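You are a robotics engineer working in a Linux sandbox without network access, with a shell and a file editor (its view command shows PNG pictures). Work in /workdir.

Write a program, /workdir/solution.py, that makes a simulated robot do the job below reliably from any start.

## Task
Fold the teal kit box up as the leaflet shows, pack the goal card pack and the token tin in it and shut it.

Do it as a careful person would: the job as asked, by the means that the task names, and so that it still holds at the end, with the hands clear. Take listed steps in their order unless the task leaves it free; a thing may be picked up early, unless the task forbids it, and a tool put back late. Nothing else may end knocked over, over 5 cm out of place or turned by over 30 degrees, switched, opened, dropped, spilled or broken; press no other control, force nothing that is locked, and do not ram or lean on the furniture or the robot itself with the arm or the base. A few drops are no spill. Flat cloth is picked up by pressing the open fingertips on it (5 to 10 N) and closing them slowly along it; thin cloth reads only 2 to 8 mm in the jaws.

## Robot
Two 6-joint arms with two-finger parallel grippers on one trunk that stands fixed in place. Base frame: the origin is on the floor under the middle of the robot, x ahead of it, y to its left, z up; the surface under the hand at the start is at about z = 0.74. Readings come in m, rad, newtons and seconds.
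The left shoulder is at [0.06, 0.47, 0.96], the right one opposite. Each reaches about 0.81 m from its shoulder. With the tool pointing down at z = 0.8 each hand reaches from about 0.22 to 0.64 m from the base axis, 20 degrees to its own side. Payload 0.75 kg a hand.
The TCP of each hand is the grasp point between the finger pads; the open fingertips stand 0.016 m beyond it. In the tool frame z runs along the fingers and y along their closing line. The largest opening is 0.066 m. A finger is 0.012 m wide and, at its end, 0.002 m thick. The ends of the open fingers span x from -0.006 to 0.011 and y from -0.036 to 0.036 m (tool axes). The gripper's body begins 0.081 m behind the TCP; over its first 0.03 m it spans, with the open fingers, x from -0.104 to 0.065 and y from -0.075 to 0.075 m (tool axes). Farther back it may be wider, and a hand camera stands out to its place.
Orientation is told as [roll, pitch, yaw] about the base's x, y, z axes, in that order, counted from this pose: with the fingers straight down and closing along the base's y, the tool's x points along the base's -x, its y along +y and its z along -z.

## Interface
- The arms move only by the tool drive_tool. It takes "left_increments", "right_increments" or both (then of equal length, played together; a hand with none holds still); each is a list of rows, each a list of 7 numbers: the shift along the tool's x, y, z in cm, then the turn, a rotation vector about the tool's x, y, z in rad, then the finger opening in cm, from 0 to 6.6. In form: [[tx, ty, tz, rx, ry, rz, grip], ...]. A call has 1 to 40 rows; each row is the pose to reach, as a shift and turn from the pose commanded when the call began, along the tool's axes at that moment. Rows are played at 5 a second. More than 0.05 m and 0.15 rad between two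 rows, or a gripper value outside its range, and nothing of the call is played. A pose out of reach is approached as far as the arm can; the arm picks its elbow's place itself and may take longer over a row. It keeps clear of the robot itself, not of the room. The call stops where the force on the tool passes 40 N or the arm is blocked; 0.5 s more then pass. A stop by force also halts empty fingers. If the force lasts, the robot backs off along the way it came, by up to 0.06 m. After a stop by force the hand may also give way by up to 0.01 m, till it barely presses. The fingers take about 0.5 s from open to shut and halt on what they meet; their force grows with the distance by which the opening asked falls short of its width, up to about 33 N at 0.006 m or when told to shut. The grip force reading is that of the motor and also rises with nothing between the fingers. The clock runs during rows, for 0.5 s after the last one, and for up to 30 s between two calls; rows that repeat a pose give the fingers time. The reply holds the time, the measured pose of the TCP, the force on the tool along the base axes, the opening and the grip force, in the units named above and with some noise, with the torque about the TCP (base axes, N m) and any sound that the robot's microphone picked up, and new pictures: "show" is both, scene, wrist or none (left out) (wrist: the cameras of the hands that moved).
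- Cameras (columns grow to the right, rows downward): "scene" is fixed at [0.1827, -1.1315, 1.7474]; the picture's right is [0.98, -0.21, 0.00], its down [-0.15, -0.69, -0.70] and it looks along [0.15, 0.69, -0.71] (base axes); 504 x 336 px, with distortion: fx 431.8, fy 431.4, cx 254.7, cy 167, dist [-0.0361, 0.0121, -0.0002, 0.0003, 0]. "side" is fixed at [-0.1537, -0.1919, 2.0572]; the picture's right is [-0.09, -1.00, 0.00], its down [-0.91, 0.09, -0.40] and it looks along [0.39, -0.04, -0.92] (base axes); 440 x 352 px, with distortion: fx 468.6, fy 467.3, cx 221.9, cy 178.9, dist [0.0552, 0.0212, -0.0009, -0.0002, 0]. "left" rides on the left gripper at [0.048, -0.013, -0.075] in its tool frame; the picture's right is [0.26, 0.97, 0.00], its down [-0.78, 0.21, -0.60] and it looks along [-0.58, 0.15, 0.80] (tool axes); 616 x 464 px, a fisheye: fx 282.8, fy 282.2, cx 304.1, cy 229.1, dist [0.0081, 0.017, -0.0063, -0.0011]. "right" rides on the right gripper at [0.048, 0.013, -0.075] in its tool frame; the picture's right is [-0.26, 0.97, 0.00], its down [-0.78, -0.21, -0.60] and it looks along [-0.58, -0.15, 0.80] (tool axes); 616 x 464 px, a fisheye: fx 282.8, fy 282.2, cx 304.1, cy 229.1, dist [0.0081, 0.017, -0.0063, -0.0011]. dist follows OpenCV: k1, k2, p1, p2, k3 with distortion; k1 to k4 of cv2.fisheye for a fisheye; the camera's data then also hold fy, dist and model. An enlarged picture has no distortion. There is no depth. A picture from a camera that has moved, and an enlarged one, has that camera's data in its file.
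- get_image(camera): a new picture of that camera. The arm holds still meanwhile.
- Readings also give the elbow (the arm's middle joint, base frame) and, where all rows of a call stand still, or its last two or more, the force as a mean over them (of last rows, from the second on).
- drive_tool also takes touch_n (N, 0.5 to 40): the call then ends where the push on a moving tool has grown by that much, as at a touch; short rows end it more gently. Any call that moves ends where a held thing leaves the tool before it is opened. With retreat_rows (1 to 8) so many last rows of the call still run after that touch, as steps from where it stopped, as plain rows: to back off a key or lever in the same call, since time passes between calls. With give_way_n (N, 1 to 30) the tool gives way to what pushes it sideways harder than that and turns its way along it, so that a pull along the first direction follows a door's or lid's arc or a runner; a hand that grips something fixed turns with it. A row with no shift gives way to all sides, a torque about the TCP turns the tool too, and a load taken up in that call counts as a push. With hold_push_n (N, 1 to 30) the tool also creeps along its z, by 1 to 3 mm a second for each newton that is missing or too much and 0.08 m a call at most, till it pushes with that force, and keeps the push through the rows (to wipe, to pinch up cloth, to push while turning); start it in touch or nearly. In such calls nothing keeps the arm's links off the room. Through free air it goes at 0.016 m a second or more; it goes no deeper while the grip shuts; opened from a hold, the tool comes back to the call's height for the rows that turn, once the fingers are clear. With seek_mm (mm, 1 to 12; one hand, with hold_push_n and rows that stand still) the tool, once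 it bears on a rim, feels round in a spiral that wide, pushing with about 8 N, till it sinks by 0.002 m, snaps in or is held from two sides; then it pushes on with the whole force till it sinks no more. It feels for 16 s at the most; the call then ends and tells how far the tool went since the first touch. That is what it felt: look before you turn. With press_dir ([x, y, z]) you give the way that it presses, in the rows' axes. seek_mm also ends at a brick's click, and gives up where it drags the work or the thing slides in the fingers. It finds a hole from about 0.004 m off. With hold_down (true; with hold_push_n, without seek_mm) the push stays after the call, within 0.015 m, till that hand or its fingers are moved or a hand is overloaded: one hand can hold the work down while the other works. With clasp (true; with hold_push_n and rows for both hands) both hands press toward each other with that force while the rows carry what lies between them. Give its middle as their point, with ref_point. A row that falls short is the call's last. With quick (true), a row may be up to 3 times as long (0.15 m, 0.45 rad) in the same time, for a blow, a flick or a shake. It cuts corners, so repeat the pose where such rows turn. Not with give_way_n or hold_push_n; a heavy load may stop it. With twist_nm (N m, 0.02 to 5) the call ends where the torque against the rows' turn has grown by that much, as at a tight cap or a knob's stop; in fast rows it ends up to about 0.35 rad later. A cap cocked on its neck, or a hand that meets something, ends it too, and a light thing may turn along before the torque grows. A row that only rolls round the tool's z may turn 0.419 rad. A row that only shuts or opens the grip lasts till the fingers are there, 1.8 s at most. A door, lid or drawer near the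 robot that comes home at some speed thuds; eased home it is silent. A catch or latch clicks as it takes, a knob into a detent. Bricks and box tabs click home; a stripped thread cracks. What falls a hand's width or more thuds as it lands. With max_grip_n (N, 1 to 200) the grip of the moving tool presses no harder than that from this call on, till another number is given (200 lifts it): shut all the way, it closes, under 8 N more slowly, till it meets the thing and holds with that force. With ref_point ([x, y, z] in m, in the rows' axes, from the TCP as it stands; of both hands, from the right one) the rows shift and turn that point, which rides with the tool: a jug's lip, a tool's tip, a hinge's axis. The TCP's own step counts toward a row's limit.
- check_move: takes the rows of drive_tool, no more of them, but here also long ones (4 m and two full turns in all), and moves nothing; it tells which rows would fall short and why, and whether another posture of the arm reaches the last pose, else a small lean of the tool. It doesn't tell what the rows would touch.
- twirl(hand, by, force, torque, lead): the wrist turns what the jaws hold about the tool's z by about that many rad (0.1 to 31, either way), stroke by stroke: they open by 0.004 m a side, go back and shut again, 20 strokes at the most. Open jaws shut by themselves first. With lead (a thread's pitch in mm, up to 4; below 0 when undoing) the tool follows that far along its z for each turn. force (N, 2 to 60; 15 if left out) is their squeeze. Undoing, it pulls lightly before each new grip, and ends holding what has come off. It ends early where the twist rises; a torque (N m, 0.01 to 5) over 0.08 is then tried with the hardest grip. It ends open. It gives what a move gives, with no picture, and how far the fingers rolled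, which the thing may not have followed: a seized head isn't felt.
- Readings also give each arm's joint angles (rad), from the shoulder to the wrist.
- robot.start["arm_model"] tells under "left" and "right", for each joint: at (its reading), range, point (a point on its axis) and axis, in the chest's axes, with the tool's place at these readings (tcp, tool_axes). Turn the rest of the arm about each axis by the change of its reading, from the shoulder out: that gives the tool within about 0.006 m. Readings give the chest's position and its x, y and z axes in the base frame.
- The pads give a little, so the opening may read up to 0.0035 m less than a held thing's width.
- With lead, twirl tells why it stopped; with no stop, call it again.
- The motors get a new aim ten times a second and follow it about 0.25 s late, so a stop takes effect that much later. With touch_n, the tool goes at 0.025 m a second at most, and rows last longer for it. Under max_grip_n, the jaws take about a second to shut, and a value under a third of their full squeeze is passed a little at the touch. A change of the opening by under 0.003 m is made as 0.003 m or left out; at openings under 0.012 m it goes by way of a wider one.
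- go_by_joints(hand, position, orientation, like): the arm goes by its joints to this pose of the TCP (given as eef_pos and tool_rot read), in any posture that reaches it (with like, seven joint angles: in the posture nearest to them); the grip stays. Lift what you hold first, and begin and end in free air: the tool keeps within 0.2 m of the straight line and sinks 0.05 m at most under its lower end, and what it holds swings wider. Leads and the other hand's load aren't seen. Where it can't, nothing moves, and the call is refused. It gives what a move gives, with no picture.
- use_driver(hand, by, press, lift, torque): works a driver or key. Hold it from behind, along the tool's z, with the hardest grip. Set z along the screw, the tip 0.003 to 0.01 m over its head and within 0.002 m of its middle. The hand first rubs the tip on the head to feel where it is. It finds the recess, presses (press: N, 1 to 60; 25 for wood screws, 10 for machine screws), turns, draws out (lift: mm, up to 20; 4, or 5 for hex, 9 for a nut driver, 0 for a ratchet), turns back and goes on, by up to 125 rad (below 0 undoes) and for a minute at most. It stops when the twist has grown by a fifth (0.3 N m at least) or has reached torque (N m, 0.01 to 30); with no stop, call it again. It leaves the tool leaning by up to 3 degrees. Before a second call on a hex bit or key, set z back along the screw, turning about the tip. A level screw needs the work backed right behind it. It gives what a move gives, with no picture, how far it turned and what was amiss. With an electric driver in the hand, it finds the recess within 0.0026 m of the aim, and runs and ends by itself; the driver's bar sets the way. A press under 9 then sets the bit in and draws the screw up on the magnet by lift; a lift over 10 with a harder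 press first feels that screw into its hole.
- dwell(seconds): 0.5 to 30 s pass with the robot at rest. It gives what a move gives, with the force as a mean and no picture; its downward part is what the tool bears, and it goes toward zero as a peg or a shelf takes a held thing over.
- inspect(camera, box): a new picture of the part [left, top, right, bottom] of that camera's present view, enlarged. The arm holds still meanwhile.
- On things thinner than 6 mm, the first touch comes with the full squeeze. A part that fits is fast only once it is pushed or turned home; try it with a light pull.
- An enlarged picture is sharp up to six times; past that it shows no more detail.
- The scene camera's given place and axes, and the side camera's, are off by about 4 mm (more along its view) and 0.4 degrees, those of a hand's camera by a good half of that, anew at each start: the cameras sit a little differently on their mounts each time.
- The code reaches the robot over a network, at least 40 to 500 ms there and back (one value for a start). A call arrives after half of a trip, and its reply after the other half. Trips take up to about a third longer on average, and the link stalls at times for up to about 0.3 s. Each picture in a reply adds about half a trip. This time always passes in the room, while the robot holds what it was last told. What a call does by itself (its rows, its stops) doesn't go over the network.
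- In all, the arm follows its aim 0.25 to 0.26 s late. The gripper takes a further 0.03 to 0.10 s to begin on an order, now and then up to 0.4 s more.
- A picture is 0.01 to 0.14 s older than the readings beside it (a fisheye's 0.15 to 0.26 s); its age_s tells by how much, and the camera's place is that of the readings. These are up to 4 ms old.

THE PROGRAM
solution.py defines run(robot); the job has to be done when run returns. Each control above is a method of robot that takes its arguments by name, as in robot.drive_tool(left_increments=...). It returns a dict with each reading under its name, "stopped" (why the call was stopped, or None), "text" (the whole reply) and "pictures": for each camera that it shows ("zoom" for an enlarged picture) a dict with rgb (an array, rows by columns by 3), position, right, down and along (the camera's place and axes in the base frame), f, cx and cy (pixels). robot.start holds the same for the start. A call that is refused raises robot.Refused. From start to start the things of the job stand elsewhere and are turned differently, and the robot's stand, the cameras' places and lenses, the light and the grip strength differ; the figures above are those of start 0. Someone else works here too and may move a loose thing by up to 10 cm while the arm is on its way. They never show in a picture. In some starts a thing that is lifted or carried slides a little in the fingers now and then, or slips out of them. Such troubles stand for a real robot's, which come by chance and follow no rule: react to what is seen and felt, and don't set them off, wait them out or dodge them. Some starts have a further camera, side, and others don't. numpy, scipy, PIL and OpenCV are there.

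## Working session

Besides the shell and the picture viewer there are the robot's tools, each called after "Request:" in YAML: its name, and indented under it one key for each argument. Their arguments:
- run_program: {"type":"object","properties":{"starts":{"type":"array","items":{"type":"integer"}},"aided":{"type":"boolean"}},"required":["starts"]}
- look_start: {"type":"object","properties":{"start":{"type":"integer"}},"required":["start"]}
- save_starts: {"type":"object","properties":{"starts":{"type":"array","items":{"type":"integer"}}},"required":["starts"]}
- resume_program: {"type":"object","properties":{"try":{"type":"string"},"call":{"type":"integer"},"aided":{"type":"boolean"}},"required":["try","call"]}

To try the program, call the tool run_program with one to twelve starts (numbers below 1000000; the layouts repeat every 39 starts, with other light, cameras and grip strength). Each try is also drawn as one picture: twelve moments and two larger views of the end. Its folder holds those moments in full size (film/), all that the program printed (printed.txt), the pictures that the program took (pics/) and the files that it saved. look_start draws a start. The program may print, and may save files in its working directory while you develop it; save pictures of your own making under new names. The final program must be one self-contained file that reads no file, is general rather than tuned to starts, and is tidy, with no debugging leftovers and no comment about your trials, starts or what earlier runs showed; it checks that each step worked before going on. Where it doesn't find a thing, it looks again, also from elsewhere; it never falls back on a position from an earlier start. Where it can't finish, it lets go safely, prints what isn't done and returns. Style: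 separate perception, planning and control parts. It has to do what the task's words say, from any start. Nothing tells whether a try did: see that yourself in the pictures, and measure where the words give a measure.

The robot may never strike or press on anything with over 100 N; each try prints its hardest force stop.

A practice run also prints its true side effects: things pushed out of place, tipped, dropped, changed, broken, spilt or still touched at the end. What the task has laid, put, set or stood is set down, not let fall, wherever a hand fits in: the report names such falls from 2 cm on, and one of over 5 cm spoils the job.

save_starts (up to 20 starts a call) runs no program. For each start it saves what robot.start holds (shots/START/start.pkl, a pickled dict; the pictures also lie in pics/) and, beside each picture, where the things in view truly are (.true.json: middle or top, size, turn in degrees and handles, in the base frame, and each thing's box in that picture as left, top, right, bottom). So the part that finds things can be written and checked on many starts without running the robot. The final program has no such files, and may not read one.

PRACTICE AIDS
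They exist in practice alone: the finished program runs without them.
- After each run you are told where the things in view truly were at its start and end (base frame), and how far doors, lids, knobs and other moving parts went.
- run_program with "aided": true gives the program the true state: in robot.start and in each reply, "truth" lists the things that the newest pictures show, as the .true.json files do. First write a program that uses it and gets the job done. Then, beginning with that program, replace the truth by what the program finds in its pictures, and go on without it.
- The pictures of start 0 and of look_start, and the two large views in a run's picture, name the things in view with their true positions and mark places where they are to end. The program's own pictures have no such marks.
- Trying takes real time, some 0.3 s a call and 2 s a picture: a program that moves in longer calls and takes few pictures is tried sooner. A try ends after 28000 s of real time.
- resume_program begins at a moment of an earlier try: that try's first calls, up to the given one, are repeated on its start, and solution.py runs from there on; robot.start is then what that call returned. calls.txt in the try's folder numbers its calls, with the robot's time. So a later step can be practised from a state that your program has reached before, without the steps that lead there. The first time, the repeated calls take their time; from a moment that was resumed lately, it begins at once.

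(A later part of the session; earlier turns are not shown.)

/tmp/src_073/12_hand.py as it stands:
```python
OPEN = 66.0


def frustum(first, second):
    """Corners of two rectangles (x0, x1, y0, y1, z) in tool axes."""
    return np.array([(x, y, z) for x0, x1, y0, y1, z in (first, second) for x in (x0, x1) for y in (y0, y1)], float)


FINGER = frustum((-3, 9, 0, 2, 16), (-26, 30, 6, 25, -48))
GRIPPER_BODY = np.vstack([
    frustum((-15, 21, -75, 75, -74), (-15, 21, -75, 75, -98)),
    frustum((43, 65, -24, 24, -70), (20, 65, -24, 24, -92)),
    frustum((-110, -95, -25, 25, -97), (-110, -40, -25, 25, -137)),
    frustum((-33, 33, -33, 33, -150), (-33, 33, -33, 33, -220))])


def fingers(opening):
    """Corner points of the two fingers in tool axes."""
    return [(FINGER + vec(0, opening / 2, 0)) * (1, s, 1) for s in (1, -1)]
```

```bash
cd /workdir; cat src/00_head.py src/10_models.py src/12_hand.py src/30_mover.py src/50_control.py
```

```text
"""Fold the teal kit box, pack the card pack and the token tin in it, and shut it.

Lengths are in mm, angles in degrees (joint angles in rad), forces in N.
Box frame: the origin lies on the table under the middle of the box floor, v points
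to the lid, u to the far side (to the right, seen from the box's front) and z up.
"""
import re
from collections import Counter, namedtuple
from contextlib import suppress
from functools import partial
from itertools import product

import cv2
import numpy as np
from scipy.ndimage import map_coordinates
from scipy.optimize import least_squares
from scipy.spatial import cKDTree
from scipy.spatial.transform import Rotation

LEFT, RIGHT = "left", "right"
HANDS = (LEFT, RIGHT)
OTHER = {LEFT: RIGHT, RIGHT: LEFT}
DEG = np.pi / 180
TABLE = 740.0
ATTEMPTS = 4
UP = np.array([0.0, 0.0, 1.0])
TOOL_DOWN = np.diag([-1.0, 1.0, -1.0])


class Trouble(Exception):
    """A step did not work."""


class Stopped(Trouble):
    """The robot ended a move early."""


def vec(*values):
    return np.array(values, float)


def sin(degrees):
    return np.sin(degrees * DEG)


def cos(degrees):
    return np.cos(degrees * DEG)


def wrap(degrees, period=360):
    return (degrees + period / 2) % period - period / 2


def rotation(vector):
    return cv2.Rodrigues(np.array(vector, float))[0]


def rotation_vector(matrix):
    return Rotation.from_matrix(matrix).as_rotvec()


def about(axis, degrees):
    """Rotation about the x (0), y (1) or z (2) axis; an array of angles gives a stack."""
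    c, s = cos(np.asarray(degrees, float)), sin(np.asarray(degrees, float))
    i, j = (axis + 1) % 3, (axis + 2) % 3
    matrix = np.zeros(c.shape + (3, 3))
    matrix[..., axis, axis] = 1
    matrix[..., i, i] = matrix[..., j, j] = c
    matrix[..., j, i], matrix[..., i, j] = s, -s
    return matrix


def attitude(heading=0, pitch=0, roll=0):
    """Tool axes: pitch points the fingers along the heading, roll to its left."""
    return about(2, heading) @ about(0, roll) @ about(1, -pitch) @ TOOL_DOWN


def leaning(heading, by, toward):
    """Tool axes with the wrist leant by an angle toward a compass direction."""
    return rotation(vec(-sin(toward), cos(toward), 0) * by * DEG) @ attitude(heading)


def length(vectors):
    return np.linalg.norm(vectors, axis=-1)


# ======================================================================================
# Models: the box, the things to pack, the arms and the grippers
# ======================================================================================

CARD = 2.7
MID = CARD / 2
FLOOR_U, FLOOR_V, WALL, WALL_TOP = 84.0, 71.6, 43.1, 6.7
EAR_V, WING_U, LID_V, FLAP_V = 68.2, 79.6, 114.7, 247.6
SIDE_NAME = {1: "far", -1: "near"}
END_NAME = {1: "back", -1: "front"}

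Panel = namedtuple("Panel", "parent hinge outward outline")


def make_panels():
    """The flat blank, parents first; outlines run counter-clockwise."""
    def mirrored(points):
        return [(-u, v) for u, v in points[::-1]]

    def both(points):
        return points + mirrored(points)

    panels = {
        "floor": Panel(None, None, None, both([(84, -71.6), (84, 71.6)])),
        "front wall": Panel("floor", (0, -71.6), (0, -1), both([(84, -114.7), (84, -71.6)])),
        "wall top": Panel("front wall", (0, -114.7), (0, -1), both([(81.5, -121.4), (81.5, -114.7)])),
        "inner wall": Panel("wall top", (0, -121.4), (0, -1), both(
            [(28, -162), (30, -164.7), (61, -164.7), (63, -162), (78.5, -162), (81.5, -121.4)])),
        "back wall": Panel("floor", (0, 71.6), (0, 1), both([(84, 71.6), (84, 114.7)])),
        "lid": Panel("back wall", (0, 114.7), (0, 1), both([(79.7, 114.7), (79.7, 247.6)])),
        "flap": Panel("lid", (0, 247.6), (0, 1), both([(74.5, 247.6), (63, 282)])),
    }
    for s, name in SIDE_NAME.items():
        placed = list if s > 0 else mirrored
        side = name + " side"
        panels[side] = Panel("floor", (84 * s, 0), (s, 0), placed(
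            [(84, -68.2), (127.2, -68.2), (127.2, 68.2), (84, 68.2)]))
        panels[name + " front ear"] = Panel(side, (0, -68.2), (0, -1), placed(
            [(86.8, -123.5), (115, -123.5), (125, -107), (125, -68.2), (86.8, -68.2)]))
        panels[name + " back ear"] = Panel(side, (0, 68.2), (0, 1), placed(
            [(86.8, 68.2), (125, 68.2), (125, 100), (115, 117.5), (86.8, 117.5)]))
        panels[name + " wing"] = Panel("lid", (79.6 * s, 0), (s, 0), placed(
            [(79.6, 120.5), (88, 123), (98, 131), (108, 144), (114.5, 158), (114.5, 227), (79.6, 240.5)]))
    return panels


PANELS = make_panels()
NAMES = list(PANELS)
HINGES = NAMES[1:]
SIDES, FRONT_EARS, BACK_EARS, WINGS = (tuple(f"{name} {part}" for name in SIDE_NAME.values())
                                       for part in ("side", "front ear", "back ear", "wing"))


def chain(name):
    """The hinges between the floor and a panel."""
    return [] if name == "floor" else chain(PANELS[name].parent) + [name]


def hull_lines(outline):
    """Outward normals and offsets of an outline's convex hull."""
    hull = cv2.convexHull(np.array(outline, np.float32))[:, 0].astype(float)
    edge = np.roll(hull, -1, 0) - hull
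    normal = np.c_[edge[:, 1], -edge[:, 0]] / length(edge)[:, None]
    return normal, (hull * normal).sum(1)


HULLS = [hull_lines(panel.outline) for panel in PANELS.values()]
CARRIES = np.array([[hinge in chain(name) for hinge in HINGES] for name in NAMES])


def outside_by(index, points):
    """How far points of a panel's plane lie outside its outline."""
    normal, offset = HULLS[index]
    return (points[..., :2] @ normal.T - offset).max(-1)


def crease_at(index, point):
    """The hinge on which a point of a panel's outline lies, or -1 on a cut edge."""
    for other, name in enumerate(NAMES):
        joined = PANELS[name].parent == NAMES[index] or PANELS[NAMES[index]].parent == name
        if joined and outside_by(other, point) < 0.5:
            return max(index, other) - 1
    return -1


def sample_panels(edge_step=4.0, face_step=13.0):
    """Rows of (panel, u, v, du, dv, hinge) along the outlines and of (panel, u, v) on the faces."""
    edges, faces = [], []
    for index, panel in enumerate(PANELS.values()):
        outline = np.array(panel.outline, float)
        for a, b in zip(outline, np.roll(outline, -1, 0)):
            count = int(length(b - a) / edge_step)
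            for i in range(count):
                point = a + (b - a) * (i + 0.5) / count
                edges.append((index, *point, *(b - a) / length(b - a), crease_at(index, point)))
        low, high = outline.min(0) + 3, outline.max(0) - 3
        grid = product(*(np.linspace(a, b, int((b - a) / face_step) + 2) for a, b in zip(low, high)))
        faces += [(index, *point) for point in grid if outside_by(index, np.array(point)) < -2.9]
    return np.array(edges), np.array(faces)


EDGE_SAMPLES, FACE_SAMPLES = sample_panels()


class Placed:
    """Something with a frame on the table, at a place (x, y, yaw)."""

    place = None

    @property
    def origin(self):
        return vec(*self.place[:2], TABLE)

    @property
    def axes(self):
        return about(2, self.place[2])

    def to_base(self, points):
        return np.asarray(points, float) @ self.axes.T + self.origin

    def to_own(self, points):
        return (np.asarray(points, float) - self.origin) @ self.axes


class Box(Placed):
    """Place and hinge angles of the box."""

    name = "box"

    def __init__(self, state=()):
        self.state = np.zeros(3 + len(HINGES))
        self.state[:len(state)] = state
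        self.place = self.state[:3]

    def __getitem__(self, hinge):
        return self.state[3 + HINGES.index(hinge)]

    def folded(self, angles):
        box = Box(self.state)
        for hinge, angle in angles.items():
            box.state[3 + HINGES.index(hinge)] = angle
        return box

    def moved(self, place):
        return Box(np.r_[place, self.state[3:]])

    def rolled(self):
        """Whether the inner wall is down behind the front wall; nothing else keeps that upright."""
        return self["front wall"] > 75

    def shut(self):
        """Whether the lid is so far down that its flap is inside."""
        return self.rolled() and self["back wall"] + self["lid"] > 165

    def held(self):
        """The angles of the hinges that a rolled front wall holds, and of those inside a shut box."""
        if not self.rolled():
            return {}
        held = dict.fromkeys(("front wall", *SIDES, *FRONT_EARS), 89) | {"wall top": 86, "inner wall": 94}
        if self.shut():
            held |= dict.fromkeys((*BACK_EARS, *WINGS), 92) | {"flap": 86}
        return held

    def settled(self):
        return self.folded(self.held())

    def outline(self):
        return self.points(EDGE_SAMPLES)

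    def footprint(self):
        """Points of the table that lie under the box."""
        points = np.vstack([self.points(), self.outline()[::2]])
        return np.c_[points[:, :2], np.full(len(points), TABLE)]

    def frames(self):
        """For each panel, the turn and shift from the flat blank to the base frame."""
        frames = {"floor": (self.axes, self.origin)}
        for name, angle in zip(HINGES, self.state[3:]):
            parent, hinge, outward, _ = PANELS[name]
            turn, shift = frames[parent]
            fold = rotation(vec(outward[1], -outward[0], 0) * angle * DEG)
            pivot = vec(*hinge, MID)
            frames[name] = turn @ fold, shift + turn @ (pivot - fold @ pivot)
        return tuple(map(np.array, zip(*frames.values())))

    def points(self, samples=FACE_SAMPLES):
        """Samples in the middle of the card, in the base frame."""
        turns, shifts = self.frames()
        index = samples[:, 0].astype(int)
        flat = np.c_[samples[:, 1:3], np.full(len(samples), MID)]
        return np.einsum("nij,nj->ni", turns[index], flat) + shifts[index]


THING_HEIGHT = 19.0
PLATE_EDGE, PLATE_HEIGHTS = 170.0, (50.0, 93.0)
TABLE_DEPTH = 490.0
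LEAFLET_SLOPE, LEAFLET_HEIGHT = 0.73, 265.0


def outside(*gaps):
    """Distance from a region, given how far a point lies beyond each of its faces."""
    gaps = np.broadcast_arrays(*gaps)
    return np.sqrt(sum(np.maximum(gap, 0) ** 2 for gap in gaps)) + np.minimum(np.maximum.reduce(gaps), 0)


class Room(namedtuple("Room", "far end leaflet_foot leaflet_edge")):
    """The table's far edge (x) and left end (y), and the foot (x) and left edge (y) of the leaning leaflet."""

    def clearance(self, points):
        """How much room points in the base frame have to spare."""
        x, y, z = points[..., 0], points[..., 1], points[..., 2] - TABLE
        plate = outside(x - PLATE_EDGE, z - PLATE_HEIGHTS[1], PLATE_HEIGHTS[0] - z) - 20
        wall = self.far - x - np.where(z < 160, 15, 30)
        slope = (self.leaflet_foot + LEAFLET_SLOPE * z - x) / np.hypot(1, LEAFLET_SLOPE)
        leaflet = outside(slope, y - self.leaflet_edge, z - LEAFLET_HEIGHT) - 8
        table = np.where(z < -4, y - self.end - 8, np.inf)
        return np.minimum(np.minimum(plate, wall), np.minimum(leaflet, table))

    def support(self, points):
        """How far points lie inside the table's outline."""
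        return np.minimum(self.end - points[..., 1], points[..., 0] - (self.far - TABLE_DEPTH))


def body_clearance(points):
    """How much room commanded points have from the part of its body that the robot keeps its hands off."""
    return outside(points[..., 0] - PLATE_EDGE, points[..., 2] - TABLE - PLATE_HEIGHTS[1]) - 15


class Thing(Placed):
    """A flat thing with rounded corners, lying at some height; it is gripped across its own x axis."""

    def __init__(self, name, half, rounding, place=(0, 0, 0), base=0.0):
        self.name, self.half, self.rounding, self.place, self.base = name, vec(*half), rounding, vec(*place), base
        self.round = rounding == max(half)

    def moved(self, place, base=None):
        return Thing(self.name, self.half, self.rounding, place, self.base if base is None else base)

    def riding(self, before, after):
        """The thing after the box that it lies in has moved."""
        return self.moved((*after.to_base(before.to_own(self.origin))[:2], self.place[2] + after.place[2] - before.place[2]))

    def distance(self, points):
        own = self.to_own(points)
        gaps = np.abs(own[..., :2]) - self.half + self.rounding
        return outside(outside(gaps[..., 0], gaps[..., 1]) - self.rounding, own[..., 2] - self.base - THING_HEIGHT)

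    def rim(self, inset=0.0, count=48):
        """Points round the top face in its own frame."""
        angles = np.arange(count) * 360 / count
        rays = np.c_[cos(angles), sin(angles)]
        reach = self.half[0] - inset if self.round else 1 / np.abs(rays / (self.half - inset)).max(1)[:, None]
        return np.c_[rays * reach, np.full(count, self.base + THING_HEIGHT)]

    def outline(self):
        return self.to_base(np.vstack([self.rim(), self.rim() - THING_HEIGHT * UP]))


PACK = Thing("goal card pack", (28, 43), 0)
TIN = Thing("token tin", (27, 27), 27)


UPPER_ARM, FOREARM, HAND_LENGTH = np.hypot(59.5, 300.0), 300.0, 199.8
ELBOW_OFFSET = np.arctan2(59.5, 300.0)
JOINT_RANGE = np.array([(-175, 175), (-104, 70), (2, 178), (-175, 175), (-105, 126), (-175, 175)]) * DEG
JOINT_AXES = ((2, -1), (1, 1), (1, 1), (2, -1), (1, 1), (2, -1))
LINKS = np.array([(0, 0, 0), (59.5, 0, 300), (0, 0, 200), (0, 0, 100), (0, 0, 105), (0, 0, 94.8)])
SHOULDER = {LEFT: vec(60, 470, 960), RIGHT: vec(60, -470, 960)}


def forward(hand, joints):
    """TCP, tool axes, and a point on and the direction of each joint's axis."""
    point, axes, pivots, directions = SHOULDER[hand], np.eye(3), [], []
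    for (axis, sign), link, angle in zip(JOINT_AXES, LINKS, joints):
        pivots.append(point)
        directions.append(sign * axes[:, axis])
        axes = axes @ about(axis, sign * angle / DEG)
        point = point + axes @ link
    return point, axes, np.array(pivots), np.array(directions)


def inverse(hand, tcp, axes):
    """Joint angles (elbow up, wrist unflipped) for one pose or a stack of poses."""
    wrist = tcp - HAND_LENGTH * axes[..., 2] - SHOULDER[hand]
    out, height = np.hypot(wrist[..., 0], wrist[..., 1]), wrist[..., 2]
    bend = np.arccos(np.clip((out ** 2 + height ** 2 - UPPER_ARM ** 2 - FOREARM ** 2)
                             / (2 * UPPER_ARM * FOREARM), -1, 1))
    waist = -np.arctan2(wrist[..., 1], wrist[..., 0])
    upper = np.arctan2(out, height) - np.arctan2(FOREARM * np.sin(bend), UPPER_ARM + FOREARM * np.cos(bend))
    rest = about(1, -(upper + bend) / DEG) @ about(2, waist / DEG) @ axes
    return np.stack([waist, upper - ELBOW_OFFSET, bend + ELBOW_OFFSET,
                     -np.arctan2(rest[..., 1, 2], rest[..., 0, 2]),
                     np.arccos(np.clip(rest[..., 2, 2], -1, 1)),
                     -np.arctan2(rest[..., 2, 1], -rest[..., 2, 0])], -1)


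def tool_pose(reply, hand):
    """The TCP and the tool axes as a reply reads them."""
< truncated lines 385-410 >
...======================
# Planning: waypoints
# ======================================================================================

TIP = vec(3, 0, 16)
FREE = (0, 0, 0)

Pose = namedtuple("Pose", "tcp axes grip force point")
Pose.__doc__ = "A hand's pose in the base frame, its opening, and the force that a point of it exerts."

Way = namedtuple("Way", "at axes point grip force step turn rows", defaults=(None,) * 5 + (20, 0.11, 1))
Way.__doc__ = """A waypoint in the box frame: the tool's point goes to a place with given axes, opening and force.
What is left out stays as it is; step (mm) and turn (rad) limit one row."""


class Mover:
    """Turns waypoints into rows of poses."""

    def __init__(self):
        self.work, self.clicks = Box(), 0
        self.pose = {hand: Pose(np.zeros(3), TOOL_DOWN, OPEN, np.zeros(3), TIP) for hand in HANDS}

    def goal(self, pose, way):
        point = pose.point if way.point is None else vec(*way.point)
        axes = pose.axes if way.axes is None else self.work.axes @ way.axes
        at = pose.tcp + pose.axes @ point if way.at is None else self.work.to_base(way.at)
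        force = pose.force if way.force is None else self.work.axes @ vec(*way.force)
        return Pose(at - axes @ point, axes, pose.grip if way.grip is None else way.grip, force, point)

    def legs(self, hand, ways):
        """Start, goal and number of rows for each waypoint."""
        pose, legs = self.pose[hand], []
        for way in ways:
            goal = self.goal(pose, way)
            shift = goal.tcp - pose.tcp + (goal.axes - pose.axes) @ goal.point
            size = max(way.rows, length(shift) / way.step, length((goal.force - pose.force) * (1, 1, 0.5)) / 3.5,
                       length(rotation_vector(pose.axes.T @ goal.axes)) / way.turn)
            legs.append((pose, goal, int(np.ceil(size - 1e-6))))
            pose = goal
        return legs

    @staticmethod
    def between(start, goal, share):
        axes = start.axes @ rotation(rotation_vector(start.axes.T @ goal.axes) * share)
        at = (1 - share) * (start.tcp + start.axes @ goal.point) + share * (goal.tcp + goal.axes @ goal.point)
        return goal._replace(tcp=at - axes @ goal.point, axes=axes, force=start.force + (goal.force - start.force) * share)

    def move(self, **ways):
        """Move one hand or both; lists of equal length keep in step. Options of drive_tool may come along."""
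        options = {key: ways.pop(key) for key in list(ways) if key not in HANDS}
        legs = {hand: self.legs(hand, ways[hand]) for hand in ways}
        counts = {hand: [leg[2] for leg in legs[hand]] for hand in ways}
        if len(ways) == 2 and len(legs[LEFT]) == len(legs[RIGHT]):
            counts = dict.fromkeys(HANDS, np.maximum(*counts.values()))
        self.play({hand: [self.between(start, goal, (i + 1) / count)
                          for (start, goal, _), count in zip(legs[hand], counts[hand]) for i in range(count)]
                   for hand in ways}, **options)

    def go(self, hand, *ways, **options):
        self.move(**{hand: ways}, **options)

    def bracing(self, hand, force=FREE):
        """The waypoint for a hand that holds the box down while the other one pushes with a force."""
        return Way(force=(-force[0] / 2, -force[1] / 2, self.pose[hand].force[2]))

    def aim(self, hand):
        """Where the hand's working point is meant to be, in the box frame."""
        pose = self.pose[hand]
        return self.work.to_own(pose.tcp + pose.axes @ pose.point)


# ======================================================================================
# Control
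# ======================================================================================

STIFFNESS = 1300 * np.array([43, 265, 227, 10.4, 37, 10.4])    # N mm per rad
SAG = np.array([0, 0.04, 0.032, 0.12, 0.15, 0]) / 1000         # rad per mm of the hand's lever
READING_SIGNS = {LEFT: np.ones(6), RIGHT: vec(-1, 1, 1, -1, 1, -1)}
FRICTION = np.array([0.0017, 0.002, 0.0075, 0.003, 0.003, 0.003])
MOST_ROWS = 40


def point_jacobian(hand, joints, point):
    """How a point of the tool moves with each joint."""
    tcp, axes, pivots, directions = forward(hand, joints)
    return np.cross(directions, tcp + axes @ point - pivots).T


class Arm:
    """Turns true poses into commands that allow for the soft, rubbing joints."""

    def __init__(self, calibration):
        self.hand, self.calibration = calibration.hand, calibration
        self.command = self.joints = self.anchor = self.sliding = None

    def restart(self, tcp, axes):
        self.command = Pose(tcp, axes, OPEN, np.zeros(3), TIP)
        self.joints = self.anchor = inverse(self.hand, tcp, axes)
        self.sliding = np.zeros(6)

    def resting(self, tcp, axes):
        """The command under which the arm stays at a pose that is read."""
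        joints = inverse(self.hand, tcp, axes)
        return Pose(*forward(self.hand, joints - SAG * self.lever(joints))[:2], OPEN, np.zeros(3), np.zeros(3))

    def lever(self, joints):
        """The lever of the hand's weight about each joint."""
        return -point_jacobian(self.hand, joints, vec(0, 0, -120))[2]

    def joints_at(self, pose):
        joints = self.calibration.readings(pose.tcp, pose.axes)
        if (np.abs(joints - JOINT_RANGE.mean(1)) > np.ptp(JOINT_RANGE, axis=1) / 2 - 0.01).any() \
                or length(self.calibration.tool(joints)[0] - pose.tcp) > 1:
            raise Trouble(f"a pose is out of the {self.hand} arm's reach")
        return joints

    def arch(self, goal):
        """Joint angles on the way to a pose; the shoulder keeps the hand up till it is nearly there."""
        path = np.linspace(self.joints, self.joints_at(goal), 41)
        tcps = np.array([forward(self.hand, joints)[0] for joints in path])
        first, last, shares = tcps[0, 2], tcps[-1, 2], np.linspace(0, 1, len(path))
        heights = first + (last - first) * shares ** 4 if first > last else last + (first - last) * (1 - shares) ** 4
        path[:, 1] -= np.maximum(heights - tcps[:, 2], 0) / length((tcps - SHOULDER[self.hand])[:, :2])
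        return path

    def commands(self, path):
        """The poses to command, beginning with the last one, so that the hand goes through the true ones."""
        commands = [self.command]
        for pose in path:
            self.joints = joints = self.joints_at(pose)
            moved = np.abs(joints - self.anchor) > 0.002
            self.sliding = np.where(moved, np.sign(joints - self.anchor), self.sliding)
            self.anchor = np.where(moved, joints, self.anchor)
            lever = self.lever(joints)
            friction = FRICTION + vec(0, 2.8e-5 * abs(lever[1]), 0, 0, 0, 0)
            load = pose.force @ point_jacobian(self.hand, joints, pose.point) / STIFFNESS
            tcp, axes = forward(self.hand, joints - SAG * lever + friction * self.sliding + load)[:2]
            commands.append(pose._replace(tcp=tcp, axes=axes, point=np.zeros(3)))
        self.command = commands[-1]
        return commands


def increment(first, pose):
    """A row of drive_tool."""
    row = *((pose.tcp - first.tcp) @ first.axes / 10), *rotation_vector(first.axes.T @ pose.axes), pose.grip / 10
    return [float(value) for value in row[:6]] + [float(np.clip(row[6], 0, OPEN / 10))]


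def row_size(first, second):
    """A step's size as a share of the longest row."""
    return max(length(second.tcp - first.tcp) / 48, length(rotation_vector(first.axes.T @ second.axes)) / 0.145)


class Hands(Mover):
    """Plays moves on the robot."""

    def __init__(self, robot, calibrations, on_arrival):
        super().__init__()
        self.robot, self.reply, self.holding, self.on_arrival = robot, robot.start, None, on_arrival
        self.arms = {hand: Arm(calibrations[hand]) for hand in HANDS}

    def reset(self, hand):
        """Go by joints to where the hand is, so that the robot's command is known."""
        tcp, axes = tool_pose(self.reply, hand)
        joints, arm = inverse(hand, tcp, axes), self.arms[hand]
        self.reply = self.robot.go_by_joints(
            hand=hand, position=(tcp / 1000).tolist(), like=np.insert(joints * READING_SIGNS[hand], 2, 0).tolist(),
            orientation=Rotation.from_matrix(axes @ TOOL_DOWN).as_euler("xyz").tolist())
        arm.restart(tcp, axes)
        self.pose[hand] = Pose(*arm.calibration.tool(joints), self.width(hand), np.zeros(3), TIP)

    def nudge(self, shifts, **options):
        """Shift hands by (base frame vector, opening), from wherever the robot has them."""
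        count = int(max(length(shift) for shift, _ in shifts.values()) / 8) + 3
        rows = {hand + "_increments": [[*(shift @ tool_pose(self.reply, hand)[1] * share / 10).tolist(), 0, 0, 0, grip / 10]
                                       for share in np.linspace(0, 1, count)] for hand, (shift, grip) in shifts.items()}
        self.reply = self.robot.drive_tool(**rows, **options)

    def back_off(self):
        """After a move that went wrong: set down what is held, let go, and get the hands up into free air."""
        self.reply = self.robot.dwell(seconds=0.5)
        if self.holding and self.width(self.holding) > 40:
            height = tool_pose(self.reply, self.holding)[0][2] - TABLE
            self.nudge({self.holding: (-height * UP, SHUT)}, touch_n=8)
        self.holding = None
        grips = {hand: float(min(self.width(hand) + 12, OPEN)) for hand in HANDS}
        self.nudge({hand: (8 * UP, grips[hand]) for hand in HANDS}, max_grip_n=200)
        for back, up in ((35, 10), (10, 70)):
            low = [hand for hand in HANDS if tool_pose(self.reply, hand)[0][2] < TABLE + 150]
            if low:
                self.nudge({hand: (up * UP - back * tool_pose(self.reply, hand)[1][:, 2], grips[hand]) for hand in low})
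        for _ in range(ATTEMPTS):
            try:
                for hand in HANDS:
                    self.reset(hand)
                return
            except self.robot.Refused:
                self.nudge({LEFT: (vec(10, 40, 25), grips[LEFT]), RIGHT: (vec(10, -40, 25), grips[RIGHT])})
        raise Trouble("the arms are stuck")

    def recalibrated(self):
        for hand, arm in self.arms.items():
            tcp, axes = arm.calibration.tool(arm.joints)
            self.pose[hand] = self.pose[hand]._replace(tcp=tcp, axes=axes)

    def play(self, paths, **options):
        count = max(map(len, paths.values()))
        for hand, path in paths.items():
            path += path[-1:] * (count - len(path))
            for pose in path:
                self.arms[hand].joints_at(pose)
        commands = {hand: self.arms[hand].commands(path) for hand, path in paths.items()}
        self.pose.update({hand: path[-1] for hand, path in paths.items()})
        self.send_all(commands, **options)

    def send_all(self, commands, **options):
        while commands:
            commands = self.send(commands, options)

    def send(self, commands, options):
        """Make one call; the first commands are those that the robot has. Returns what is left to send."""
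        steps = [list(zip(poses, poses[1:])) for poses in commands.values()]
        parts = [1 + int(max(row_size(*step) for step in together)) for together in zip(*steps)]
        commands = {hand: poses[:1] + [self.between(a, b, (k + 1) / n) for a, b, n in zip(poses, poses[1:], parts)
                                       for k in range(n)] for hand, poses in commands.items()}
        rows = {hand + "_increments": [increment(poses[0], pose) for pose in poses[1:MOST_ROWS + 1]]
                for hand, poses in commands.items()}
        last = sum(parts) <= MOST_ROWS
        try:
            self.reply = self.robot.drive_tool(**rows, **{k: v for k, v in options.items() if last or k != "show"})
        except self.robot.Refused as refusal:
            raise Stopped(str(refusal)) from refusal
        self.clicks += str(self.reply.get("heard")).count("click")
        stop = self.reply["stopped"] or ""
        if "left the tool" in stop and not self.holding:
            # A panel has come away from the fingers, as it may; the robot now holds both hands where they are.
            row = min(int(re.search(r"row (\d+)", stop)[1]), sum(parts))
            self.send_all({hand: [arm.resting(*tool_pose(self.reply, hand)),
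                                  commands[hand][row] if hand in commands else arm.command]
                           for hand, arm in self.arms.items()})
            return {hand: poses[row:] for hand, poses in commands.items() if poses[row + 1:]}
        if stop or "out of reach" in self.reply["text"]:
            raise Stopped(stop or "the robot could not follow a move")
        return {} if last else {hand: poses[MOST_ROWS:] for hand, poses in commands.items()}

    def travel(self, rest=0, **ways):
        """Go through free air by the joints, staying high on the way; options of drive_tool may come along."""
        options = {key: ways.pop(key) for key in list(ways) if key not in HANDS}
        goals = {hand: self.goal(self.pose[hand], way) for hand, way in ways.items()}
        arches = {hand: self.arms[hand].arch(goal) for hand, goal in goals.items()}
        sizes = []
        for hand, arch in arches.items():
            poses = [self.arms[hand].calibration.tool(joints) for joints in arch]
            sizes.append([max(length(b - a) / 28, length(rotation_vector(axes_a.T @ axes_b)) / 0.115, 1e-4)
                          for (a, axes_a), (b, axes_b) in zip(poses, poses[1:])])
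        covered = np.r_[0, np.cumsum(np.max(sizes, 0))]
        count = int(covered[-1]) + 1
        marks = covered[-1] * np.r_[np.arange(1, count) / count, 1 - 0.3 / count, np.ones(1 + rest)]
        self.play({hand: [Pose(*self.arms[hand].calibration.tool(joints), *goals[hand][2:])
                          for joints in np.transpose([np.interp(marks, covered, joint) for joint in arch.T])]
                   for hand, arch in arches.items()}, **options)

    def approach(self, **ways):
        """Go to where a step begins, and have the cameras check what lies below."""
        self.travel(rest=1, show="wrist", **ways)
        self.on_arrival([(hand, self.reply["pictures"][hand]) for hand in ways])

    def width(self, hand):
        return 1000 * self.reply[hand + "_width"]

    def tip(self, hand):
        """Where the hand's working point has got to, in the box frame."""
        tcp, axes = self.arms[hand].calibration.tool(inverse(hand, *tool_pose(self.reply, hand)))
        return self.work.to_own(tcp + axes @ self.pose[hand].point)

    def missing(self, hand):
        """The force that would bring the working point to its aim, in box axes."""
        jacobian = point_jacobian(hand, self.arms[hand].joints, self.pose[hand].point)
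        compliance = jacobian / STIFFNESS @ jacobian.T + 0.3 * np.eye(3)
        return np.linalg.solve(compliance, self.work.axes @ (self.aim(hand) - self.tip(hand))) @ self.work.axes
```

```bash
cd /workdir; cat src/12_hand.py src/32_steps.py
```

```text
OPEN = 66.0


def frustum(first, second):
    """Corners of two rectangles (x0, x1, y0, y1, z) in tool axes."""
    return np.array([(x, y, z) for x0, x1, y0, y1, z in (first, second) for x in (x0, x1) for y in (y0, y1)], float)


FINGER = frustum((-3, 9, 0, 2, 16), (-26, 30, 6, 25, -48))
GRIPPER_BODY = np.vstack([
    frustum((-15, 21, -75, 75, -74), (-15, 21, -75, 75, -98)),
    frustum((43, 65, -24, 24, -70), (20, 65, -24, 24, -92)),
    frustum((-110, -95, -25, 25, -97), (-110, -40, -25, 25, -137)),
    frustum((-33, 33, -33, 33, -150), (-33, 33, -33, 33, -220))])


def fingers(opening):
    """Corner points of the two fingers in tool axes."""
    return [(FINGER + vec(0, opening / 2, 0)) * (1, s, 1) for s in (1, -1)]


# ======================================================================================
# Planning: the hands' moves for each fold
# ======================================================================================

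PRESS = 21.0
SHUT = 0.0
HEEL, TOE = (9, 0, 16), (-3, 0, 16)     # the fingertips' edges that touch first when the tool is pitched
ROLLED = 57                             # the most that a hand can roll with a fingertip on the table


def springy(angle):
    """The part of a first fold that springs back."""
    return min(angle, 22.5 + 0.325 * (angle - 22.5))


def direction(degrees, s=1):
    """A direction in the v-z plane, counted from the v axis (s = 1) or from its opposite (s = -1)."""
    return vec(0, s * cos(degrees), sin(degrees))


class Crease(namedtuple("Crease", "pivot flat raised radius offset stiffness rest lowest")):
    """A panel that a fingertip pushes round its crease, from the direction flat toward raised.

    The fingertip stays at a radius from the crease and an offset behind the panel.
    """

    def axes(self, angle):
        flat, raised = vec(*self.flat), vec(*self.raised)
        return np.array([cos(angle) * flat + sin(angle) * raised, cos(angle) * raised - sin(angle) * flat,
                         np.cross(flat, raised)])

    def at(self, angle):
        point = self.pivot + vec(self.radius, -self.offset, 0) @ self.axes(angle)
        return np.maximum(point, (-np.inf, -np.inf, self.lowest))

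    def force(self, angle):
        return vec(0, self.stiffness * np.clip(angle - self.rest, 0, springy(angle)) / self.radius, 0)


def press_on(spot, force=PRESS):
    return [Way(spot + 28 * UP, step=14), Way(spot + 8 * UP, step=10), Way(spot, step=3), Way(force=-force * UP)]


def lift_off(spot, height=90):
    return [Way(force=FREE), Way(spot + 25 * UP, step=10), Way(spot + height * UP)]


def capped(vector, limit):
    return vector * min(1, limit / (length(vector) + 1e-9))


def swing(hands, hand, crease, angles, limit=6, posture=lambda angle: Way()):
    """Push a panel through the angles, adding the force that turns out to be missing. Returns the last force."""
    extra = np.zeros(3)
    for angle in angles:
        force = crease.force(angle) @ crease.axes(angle) + extra
        hands.move(**{hand: [posture(angle)._replace(at=crease.at(angle), force=force, step=3.5)],
                      OTHER[hand]: [hands.bracing(OTHER[hand], force)]})
        if hands.tip(OTHER[hand])[2] > hands.aim(OTHER[hand])[2] + 8:
            raise Trouble("the box is lifting the hand that holds it down")
        extra = capped(extra + 0.7 * hands.missing(hand), limit)
    return force @ crease.axes(angles[-1]).T


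def overfold(hands, hand, crease, first, peak, back, limit=6, posture=lambda angle: Way()):
    """Bend a crease so far that it stays where it should, and let it spring back."""
    first = max(first, crease.rest - 15)
    force = swing(hands, hand, crease, [*np.linspace(first, peak, int((peak - first) / 16) + 2), peak], limit, posture)
    angles = np.linspace(peak, back, 4)[1:]
    forces = [share * force @ crease.axes(angle) for angle, share in zip(angles, (0.5, 0.2, 0))]
    hands.move(**{hand: [posture(a)._replace(at=crease.at(a), force=f, step=5) for a, f in zip(angles, forces)],
                  OTHER[hand]: [hands.bracing(OTHER[hand], f) for f in forces]})


def strain(hands, steps, limit, tries=1):
    """Take both hands through pairs of waypoints, adding the forces that turn out to be missing."""
    extra = {hand: np.zeros(3) for hand in HANDS}
    for ways in steps:
        guided = [hand for hand, way in ways.items() if way.at is not None]
        for _ in range(tries):
            hands.move(**{hand: [way._replace(force=way.force + extra[hand])] for hand, way in ways.items()})
            for hand in guided:
                extra[hand] = capped(extra[hand] + 0.65 * hands.missing(hand), limit)
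            if all(length(hands.tip(hand) - hands.aim(hand)) < 5 for hand in guided):
                break


def on_lid(u, radius, angle):
    return vec(u, LID_V, 2) + radius * direction(angle)


def crease_lid(hands, peak):
    """Lift the lid by its flap, beyond the table's end, while the back wall is held down."""
    u, spot = 30, vec(-55, 98, 2)

    def arc(first, last, count, step):
        return [Way(on_lid(u, 147, angle) - 5 * UP, step=step) for angle in np.linspace(first, last, count)]

    hands.approach(left=Way((u, 305, 110), attitude(0, 0, -55), (3, 33, 16), OPEN),
                   right=Way(spot + (0, -30, 80), attitude(90, 42), HEEL, SHUT))
    hands.move(left=[Way((u, 305, 40)), Way((u, 300, -14), step=8), Way((u, 262, -14), step=8)],
               right=press_on(spot, 14))
    hands.go(LEFT, *arc(0, peak, 13, 10), Way(), *arc(peak, 25, 7, 14), Way((u, 305, 70), step=12))
    hands.move(left=[Way((u, 305, 150))], right=lift_off(spot))


OVER_LID = Way((0, 140, 110), attitude(-90, 5), TIP, SHUT)
FRONT_RIDGE, RIDGE_PRESS = vec(0, -62, 45), 15.0
OVER_RIDGE = Way(FRONT_RIDGE + (0, -10, 70), attitude(-90, -40), TOE, OPEN)


def reach_under(hands, panel, ways):
    """Get the right hand's lower finger under a panel. Pressing the creased lid down tips the blank up for that."""
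    if hands.work[panel] < 28:
        hands.go(LEFT, Way(on_lid(0, 40, 50), step=15), *[Way(on_lid(0, 40, a), step=5) for a in (35, 20, 7)],
                 Way(force=-2 * UP))
    hands.go(RIGHT, *ways)
    if hands.work[panel] < 28:
        hands.go(LEFT, Way(force=FREE), *[Way(on_lid(0, 40, a), step=5) for a in (25, 45)], Way((0, 140, 75), step=15))


def fold_side(hands, s, peak):
    def posture(angle):
        """The upper finger comes down once the side has passed it, which leaves room for the other hand."""
        grip = np.interp(angle, (75, 110), (OPEN, 46))
        return Way(point=(3, -grip / 2 - 2, 4), grip=grip)

    name, v, spot = SIDE_NAME[s] + " side", -58, vec(-29 * s, 24, 2)
    hands.approach(left=OVER_LID, right=Way((143 * s, v - 36, 110), attitude(27 * s, 0, ROLLED), (3, -35, 4), OPEN))
    reach_under(hands, name, [Way((143 * s, v - 36, 30), step=15), Way((142 * s, v - 34, 11), step=8),
                              Way((122 * s, v, 8), step=8)])
    hands.go(LEFT, Way(spot + 65 * UP, attitude(-90, 20), HEEL, 52), *press_on(spot))
    crease = Crease((FLOOR_U * s, v, MID), (s, 0, 0), UP, 30, 9.35, 3.6, hands.work[name], 8)
    overfold(hands, RIGHT, crease, 30, peak, 80, 6, posture)
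    hands.move(left=lift_off(spot), right=[Way((125 * s, v, 40), step=6), Way((125 * s, v, 110))])


def fold_ear(hands, s, f, peak):
    """Push the front (f = -1) or back (f = 1) ear of a side round, while the other hand holds the opposite wall."""
    hand, name = (LEFT if f > 0 else RIGHT), f"{SIDE_NAME[s]} {END_NAME[f]} ear"
    side, spot, press = min(hands.work[SIDE_NAME[s] + " side"], 88), vec(0, -92 * f, 2), PRESS
    holder = Way(spot + 90 * UP, attitude(90 * f, 20), HEEL, OPEN)
    rise = max(90 - side, 18)       # keeps the ear's tip out of the slots in the floor
    if hands.work.rolled():
        holder, spot, press, rise = OVER_RIDGE, FRONT_RIDGE, RIDGE_PRESS, 4
    inward = vec(-s * cos(rise), 0, sin(rise))
    pivot = vec(FLOOR_U * s, EAR_V * f, MID) + 17 * vec(s * cos(side), 0, sin(side))
    crease = Crease(pivot, (0, f, 0), inward, 35, 8, 1.1, hands.work[name], 10)

    def posture(angle):
        lean = vec(s * np.interp(angle, (25, 90, 150), (23, 0, -20)), f * np.interp(angle, (0, 70), (10, 20)))
        return Way(axes=leaning(-55 * f * (s > 0), length(lean), np.arctan2(lean[1], lean[0]) / DEG))

    first = max(crease.rest - 25, 0)
    entry = crease._replace(offset=22).at(first)
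    hands.approach(**{hand: Way(entry + 90 * UP, posture(first).axes, (3, 0, 14), SHUT), OTHER[hand]: holder})
    hands.move(**{hand: [Way(entry + 40 * UP), Way(entry, step=10)], OTHER[hand]: press_on(spot, press)})
    overfold(hands, hand, crease, first + 20, peak, 70, 3, posture)
    clear = crease._replace(offset=16).at(65)
    hands.move(**{hand: [Way(clear, step=6), Way(clear + 90 * UP, step=15)], OTHER[hand]: lift_off(spot)})


def on_inner_wall(wall, top, inner, radius):
    """A point in the inner wall at given hinge angles, and the direction in which folding moves it."""
    point = vec(0, -FLOOR_V, MID) + WALL * direction(wall, -1) + WALL_TOP * direction(wall + top, -1)
    return point + radius * direction(wall + top + inner, -1), direction(wall + top + inner + 90, -1)


def crease_inner_wall(hands):
    """Pinch the inner wall and turn it up, so that it will lean inward once the front wall stands."""
    pinch = vec(0, -141, 28)

    def turned(wall, top, inner, share=1.0):
        return Way(on_inner_wall(wall, top, inner, 19.6)[0], attitude(0, 0, 90 - wall - top - inner), TIP,
                   force=-2.8 * share * UP, step=4, turn=0.1)

    hands.approach(left=OVER_LID, right=Way((0, -205, 80), attitude(0, 0, ROLLED), (3, -33, 16), OPEN))
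    reach_under(hands, "front wall", [Way((0, -200, 38), step=12), Way(pinch, step=10)])
    hands.move(left=[Way((0, 170, 130))],
               right=[*[Way(pinch, point=(3, -w / 2, 16), grip=w) for w in (55, 44, 33, 22, 12)],
                      Way(pinch, point=(3, -1, 16), grip=SHUT, rows=4)])
    hands.go(RIGHT, turned(8, 16, 28), turned(3, 20, 50), turned(2, 22, 75), turned(2, 22, 95), Way(rows=2),
             turned(2, 12, 75, 0.5), turned(2, 4, 52, 0), Way(grip=30, rows=3))
    hands.go(RIGHT, Way(hands.aim(RIGHT) + (0, -25, 40), step=10), Way(hands.aim(RIGHT) + (0, -40, 80)))


def rolled(u, top, inner):
    """The right hand with one fingertip on the inner wall and the other behind the upright front wall."""
    height, radius = 27, 30
    point, push = on_inner_wall(90, top, inner, radius)
    force = 3.6 * max(inner - 54, 0) / radius * push
    raising = point[2] * force[1] - (point[1] + FLOOR_V) * force[2]
    force += (0, max(140 - raising, 0) / height, 0)
    upper, lower = point - MID * push + (u, 0, 0), vec(u, -FLOOR_V - MID, height)
    span = upper - lower
    return Way((upper + lower) / 2, attitude(0, 0, min(np.arctan2(span[2], span[1]) / DEG, ROLLED)), TIP,
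               length(span), force, 4, 0.1)


def roll_front(hands, u):
    """Raise the front wall and roll the inner wall down over the ears; the right hand ends up pinching both."""
    spot = vec(-6, 34, 2)
    hands.approach(left=OVER_LID, right=Way((u, -175, 90), attitude(0, 0, ROLLED), (3, -33, 16), OPEN))
    reach_under(hands, "front wall", [Way((u, -175, 60)), Way((u, -98, 18), step=10)])
    hands.go(LEFT, Way(spot + 80 * UP, attitude(-90, 31), HEEL, SHUT), *press_on(spot))
    swing(hands, RIGHT, Crease((u, -FLOOR_V, MID), (0, -1, 0), UP, 27, 2, 3.4, hands.work["front wall"], 5), (45, 60, 73, 82), 3)
    ways = [rolled(u, *angles) for angles in ((0, 35), (0, 60), (3, 75))]
    strain(hands, [{RIGHT: way, LEFT: hands.bracing(LEFT, way.force)} for way in ways], 2)
    for v, z, roll, grip, weight in ((-58, 39, 32, 36, 5), (-58, 35, 22, 31, 8), (-59, 31, 14, 28, 10), (-60, 27, 8, 24, 11)):
        force = vec(0, 2.5 - 0.4 * weight, -weight)
        hands.move(left=[hands.bracing(LEFT, force)], right=[Way((u, v, z), attitude(0, 0, roll), TIP, grip, force, 2, 0.05)])
    for _ in range(ATTEMPTS):
        hands.go(RIGHT, Way(grip=SHUT, rows=6))
        if hands.width(RIGHT) < 11:
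            break
        width = hands.width(RIGHT)
        hands.go(RIGHT, Way((u, width / 2 - FLOOR_V, 20), force=(0, -1, -10), grip=width + 6, rows=4))
    pinch = vec(u, -68.5, np.clip(hands.tip(RIGHT)[2], 5, 25))
    hands.move(left=[Way(force=FREE), Way(spot + (0, 8, 20), step=10), Way(spot + (-20, 30, 65))],
               right=[Way(pinch + (0, 2, 0), force=FREE), Way(pinch, attitude(0, 0, 3)), Way(pinch, attitude())])
    if hands.width(RIGHT) > 14:
        raise Trouble("the inner wall doesn't go down")


def lock_front(hands):
    """Roll the front wall over and press on its ridge till the tabs click home."""
    def press(hand, spot, force):
        hands.go(hand, Way(spot + 30 * UP), Way(spot + 8 * UP, step=8), Way(spot, step=2), Way(force=-force * UP))

    u, posture, clicks = 50, leaning(-90, 18, 170), hands.clicks
    pinched = not hands.work.rolled()
    if pinched:
        roll_front(hands, u)
        hands.go(LEFT, Way((-62, 55, 80), posture, TIP))
    else:
        hands.approach(left=Way((-62, -50, 110), posture, TIP, SHUT), right=Way((u, -68, 110), attitude(), TIP, SHUT))
    v = hands.tip(RIGHT)[1] + 0.5
    press(LEFT, vec(-62, v, 47), 18)
    for force in (18, 25, 28) * pinched:
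        hands.go(LEFT, Way(force=-force * UP))
        hands.go(RIGHT, Way(grip=12, rows=5))
        if hands.clicks > clicks:
            break
        hands.go(RIGHT, Way(grip=SHUT, rows=4))
    if pinched:
        hands.go(RIGHT, Way(grip=30, rows=3), Way((u, v, 85), step=12))
    if hands.clicks < clicks + 2:
        hands.go(RIGHT, Way(grip=SHUT, rows=2))
        press(RIGHT, vec(u, v, 46), 18)
        hands.move(**{hand: [Way(force=-27 * UP), Way(rows=3)] for hand in HANDS})
        hands.go(RIGHT, *lift_off(vec(u, v, 46), 40))
    hands.move(left=[Way(force=FREE)], right=[Way((u + 15, v - 45, 115))])
    hands.go(LEFT, Way((-64, v, 72), step=10), Way((-70, 70, 130)))


ABOVE_LID = Way((0, 155, 105), attitude(0, 0, 32), TIP, SHUT)


def hold_lid(hands, u=0):
    """Press the lid flat; the box tips up, and the hand passes between its back ears."""
    hands.go(RIGHT, Way(on_lid(u, 61, 40), step=12), *[Way(on_lid(u, 61, a), step=6) for a in (28, 14, 0)],
             Way(force=-PRESS * UP))


def free_lid(hands):
    hands.go(RIGHT, Way(force=FREE), *[Way(on_lid(0, 61, a), step=7) for a in (14, 28, 45)], ABOVE_LID._replace(step=12))


def fold_wing(hands, s, peak):
    def posture(angle):
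        """The upper finger comes down once the wing has passed it, which leaves room for the other hand."""
        grip = np.interp(angle, (60, 100), (56, 40))
        return Way(point=(3, grip / 2 + 2, 4), grip=grip)

    name, v = SIDE_NAME[s] + " wing", 220
    hands.approach(left=Way((126 * s, v + 50, 140), attitude(-22 * s, 0, -ROLLED), (3, 30, 4), 56), right=ABOVE_LID)
    hands.go(LEFT, Way((128 * s, v + 50, 55), step=15), Way((124 * s, v + 30, 35), step=10), Way((110 * s, v, 11), step=8))
    hold_lid(hands, 9 * (s < 0))
    crease = Crease((WING_U * s, v, MID), (s, 0, 0), UP, 27, 9.35, 3.4, hands.work[name], 11)
    overfold(hands, LEFT, crease, 35, peak, 95, 6, posture)
    hands.move(left=[Way((100 * s, v, 60), step=6), Way((100 * s, v + 30, 130))], right=[hands.bracing(RIGHT)])
    free_lid(hands)


def fold_flap(hands, peak):
    u = 46
    hands.approach(left=Way((u, 320, 130), attitude(0, 0, -ROLLED), (3, 34, 15), OPEN), right=ABOVE_LID)
    hands.go(LEFT, Way((u, 330, 45), step=15), Way((u, 274, 10), step=8))
    hold_lid(hands)
    overfold(hands, LEFT, Crease((u, FLAP_V, MID), (0, 1, 0), UP, 26, 2.35, 3.2, hands.work["flap"], 2), 35, peak, 60)
    hands.move(left=[Way((u, 285, 45), step=6), Way((u, 300, 130))], right=[hands.bracing(RIGHT)])
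    free_lid(hands)


def behind_lid(wall, lid, radius, offset=2.5):
    """A point behind the lid at given hinge angles, and the direction in which shutting moves it."""
    push = direction(wall + lid + 90)
    return vec(0, FLOOR_V, MID) + WALL * direction(wall) + radius * direction(wall + lid) - offset * push, push


def raise_back_wall(hands):
    """Slide the fingertips down behind the lid and push the back wall upright."""
    hands.approach(left=Way((0, 310, 130), attitude(-90, 49), TOE, SHUT), right=OVER_RIDGE)
    hands.move(left=[Way((0, 290, 35), step=15), Way((0, 215, 20), step=8)], right=press_on(FRONT_RIDGE, RIDGE_PRESS))
    hands.go(LEFT, *[Way(behind_lid(wall, lid, 100)[0], step=8) for wall, lid in ((0, 24), (3, 37), (5, 50), (7, 58))],
             Way(behind_lid(7, 58, 60)[0], step=8), Way(behind_lid(7, 58, 30)[0], force=(0, -2, 0), step=6),
             Way((0, 116, 10), force=(0, -3, 0), step=4))

    def pushed(angle, radius=33, share=1.0):
        push = direction(angle + 90)
        force = share * (3.4 * springy(angle) / radius * push - (0, 1.5 * (angle < 40), 0))
        return Way(vec(0, FLOOR_V, MID) + radius * direction(angle) - (6 - angle / 18) * push, force=force, step=4)

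    ways = [pushed(22, 38), pushed(34, 35), pushed(50), pushed(70), pushed(90), pushed(93)]
    strain(hands, [{LEFT: way, RIGHT: hands.bracing(RIGHT, way.force)} for way in ways], 5)
    hands.move(left=[pushed(80, share=0.6), pushed(60, share=0.2), pushed(40, share=0), Way((0, 150, 35))],
               right=[hands.bracing(RIGHT)])
    hands.move(left=[Way((0, 230, 90)), Way((0, 250, 200))], right=lift_off(FRONT_RIDGE, 70))


def spanning(lid, force):
    """The left hand with its lower finger behind the upright back wall and its upper one on the lid."""
    points = np.array([behind_lid(90, lid, radius, 2.35)[0] for radius in np.linspace(40, 66, 261)])
    back = FLOOR_V + MID - points[:, 1]
    down = np.sqrt(np.maximum((OPEN + 1) ** 2 - back ** 2, 0))
    i = np.abs(points[:, 2] - down - (24 + 0.4 * (90 - lid))).argmin()
    return Way(points[i], attitude(0, 0, -np.arctan2(down[i], back[i]) / DEG), force=vec(*force), step=3, turn=0.06)


def shut_lid(hands):
    """Bring the lid over, bend the flap in behind the front wall and press the lid home."""
    def pushed(wall, lid, roll):
        point, push = behind_lid(wall, lid, 58, 2.35)
        return Way(point, attitude(0, 0, -roll), force=3.4 * max(lid - 33, 0) / 58 * push, step=5)

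    edge = vec(0, -45, 46)
    if hands.work.shut():
        hands.approach(right=OVER_RIDGE._replace(at=edge + 80 * UP, axes=attitude(-90, -25)))
        hands.go(RIGHT, Way(edge + 45 * UP), Way(edge, step=4), Way(force=-16 * UP), Way(rows=3), *lift_off(edge))
        return
    hands.approach(left=Way((0, 240, 200), attitude(0, 0, -48), (3, -34, 16), OPEN), right=OVER_RIDGE)
    hands.move(left=[Way((0, 200, 120)), Way((0, 160, 100))], right=press_on(FRONT_RIDGE, RIDGE_PRESS))
    hands.go(LEFT, pushed(35, 28, 48), pushed(48, 33, 48), pushed(60, 38, 46), pushed(75, 44, 42), pushed(85, 50, 38),
             pushed(90, 56, 35), spanning(62, (0, -1.5, -1.6)))
    hands.move(left=[Way(force=-1.6 * UP)], right=[Way(force=FREE)])
    hands.go(RIGHT, Way((0, -68, 54), step=5), Way((0, -84, 57), step=6), Way((0, -95, 70), attitude(-90, -25), step=8))
    tucks = [(62, -76, 68, 0, 1.6), (62, -69, 63, 1.5, 1.6), (62, -62, 59, 2.8, 1.6), (62, -57, 56, 3.2, 1.6),
             (62, -57, 56, 3.2, 1.6), (67, -56, 51, 3.5, 3), (72, -56, 50, 3.5, 7), (77, -57, 50, 4, 9), (81, -61, 50, 3, 10)]
    strain(hands, [{LEFT: spanning(lid, (0, -push, -weight)),
                    RIGHT: Way((0, v, z), force=vec(0, push, 0.2 * weight * (lid > 62)), step=3)}
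                   for lid, v, z, push, weight in tucks], 4)
    hands.move(left=[spanning(86, (0, 0, -10))], right=[Way((0, -75, 53), force=FREE, step=4)])
    hands.go(RIGHT, Way((0, -75, 85), step=8), Way(edge + 39 * UP, step=8), Way(edge, step=4), Way(force=-6 * UP))
    start = hands.aim(LEFT)
    hands.go(LEFT, Way(force=FREE), Way(start + (0, 10, 25), step=4), Way(start + (0, 90, 120)))
    hands.go(RIGHT, Way(force=FREE), Way(edge + 14 * UP, step=2), Way(edge + 54 * UP, step=8), Way((0, -120, 130)))
```

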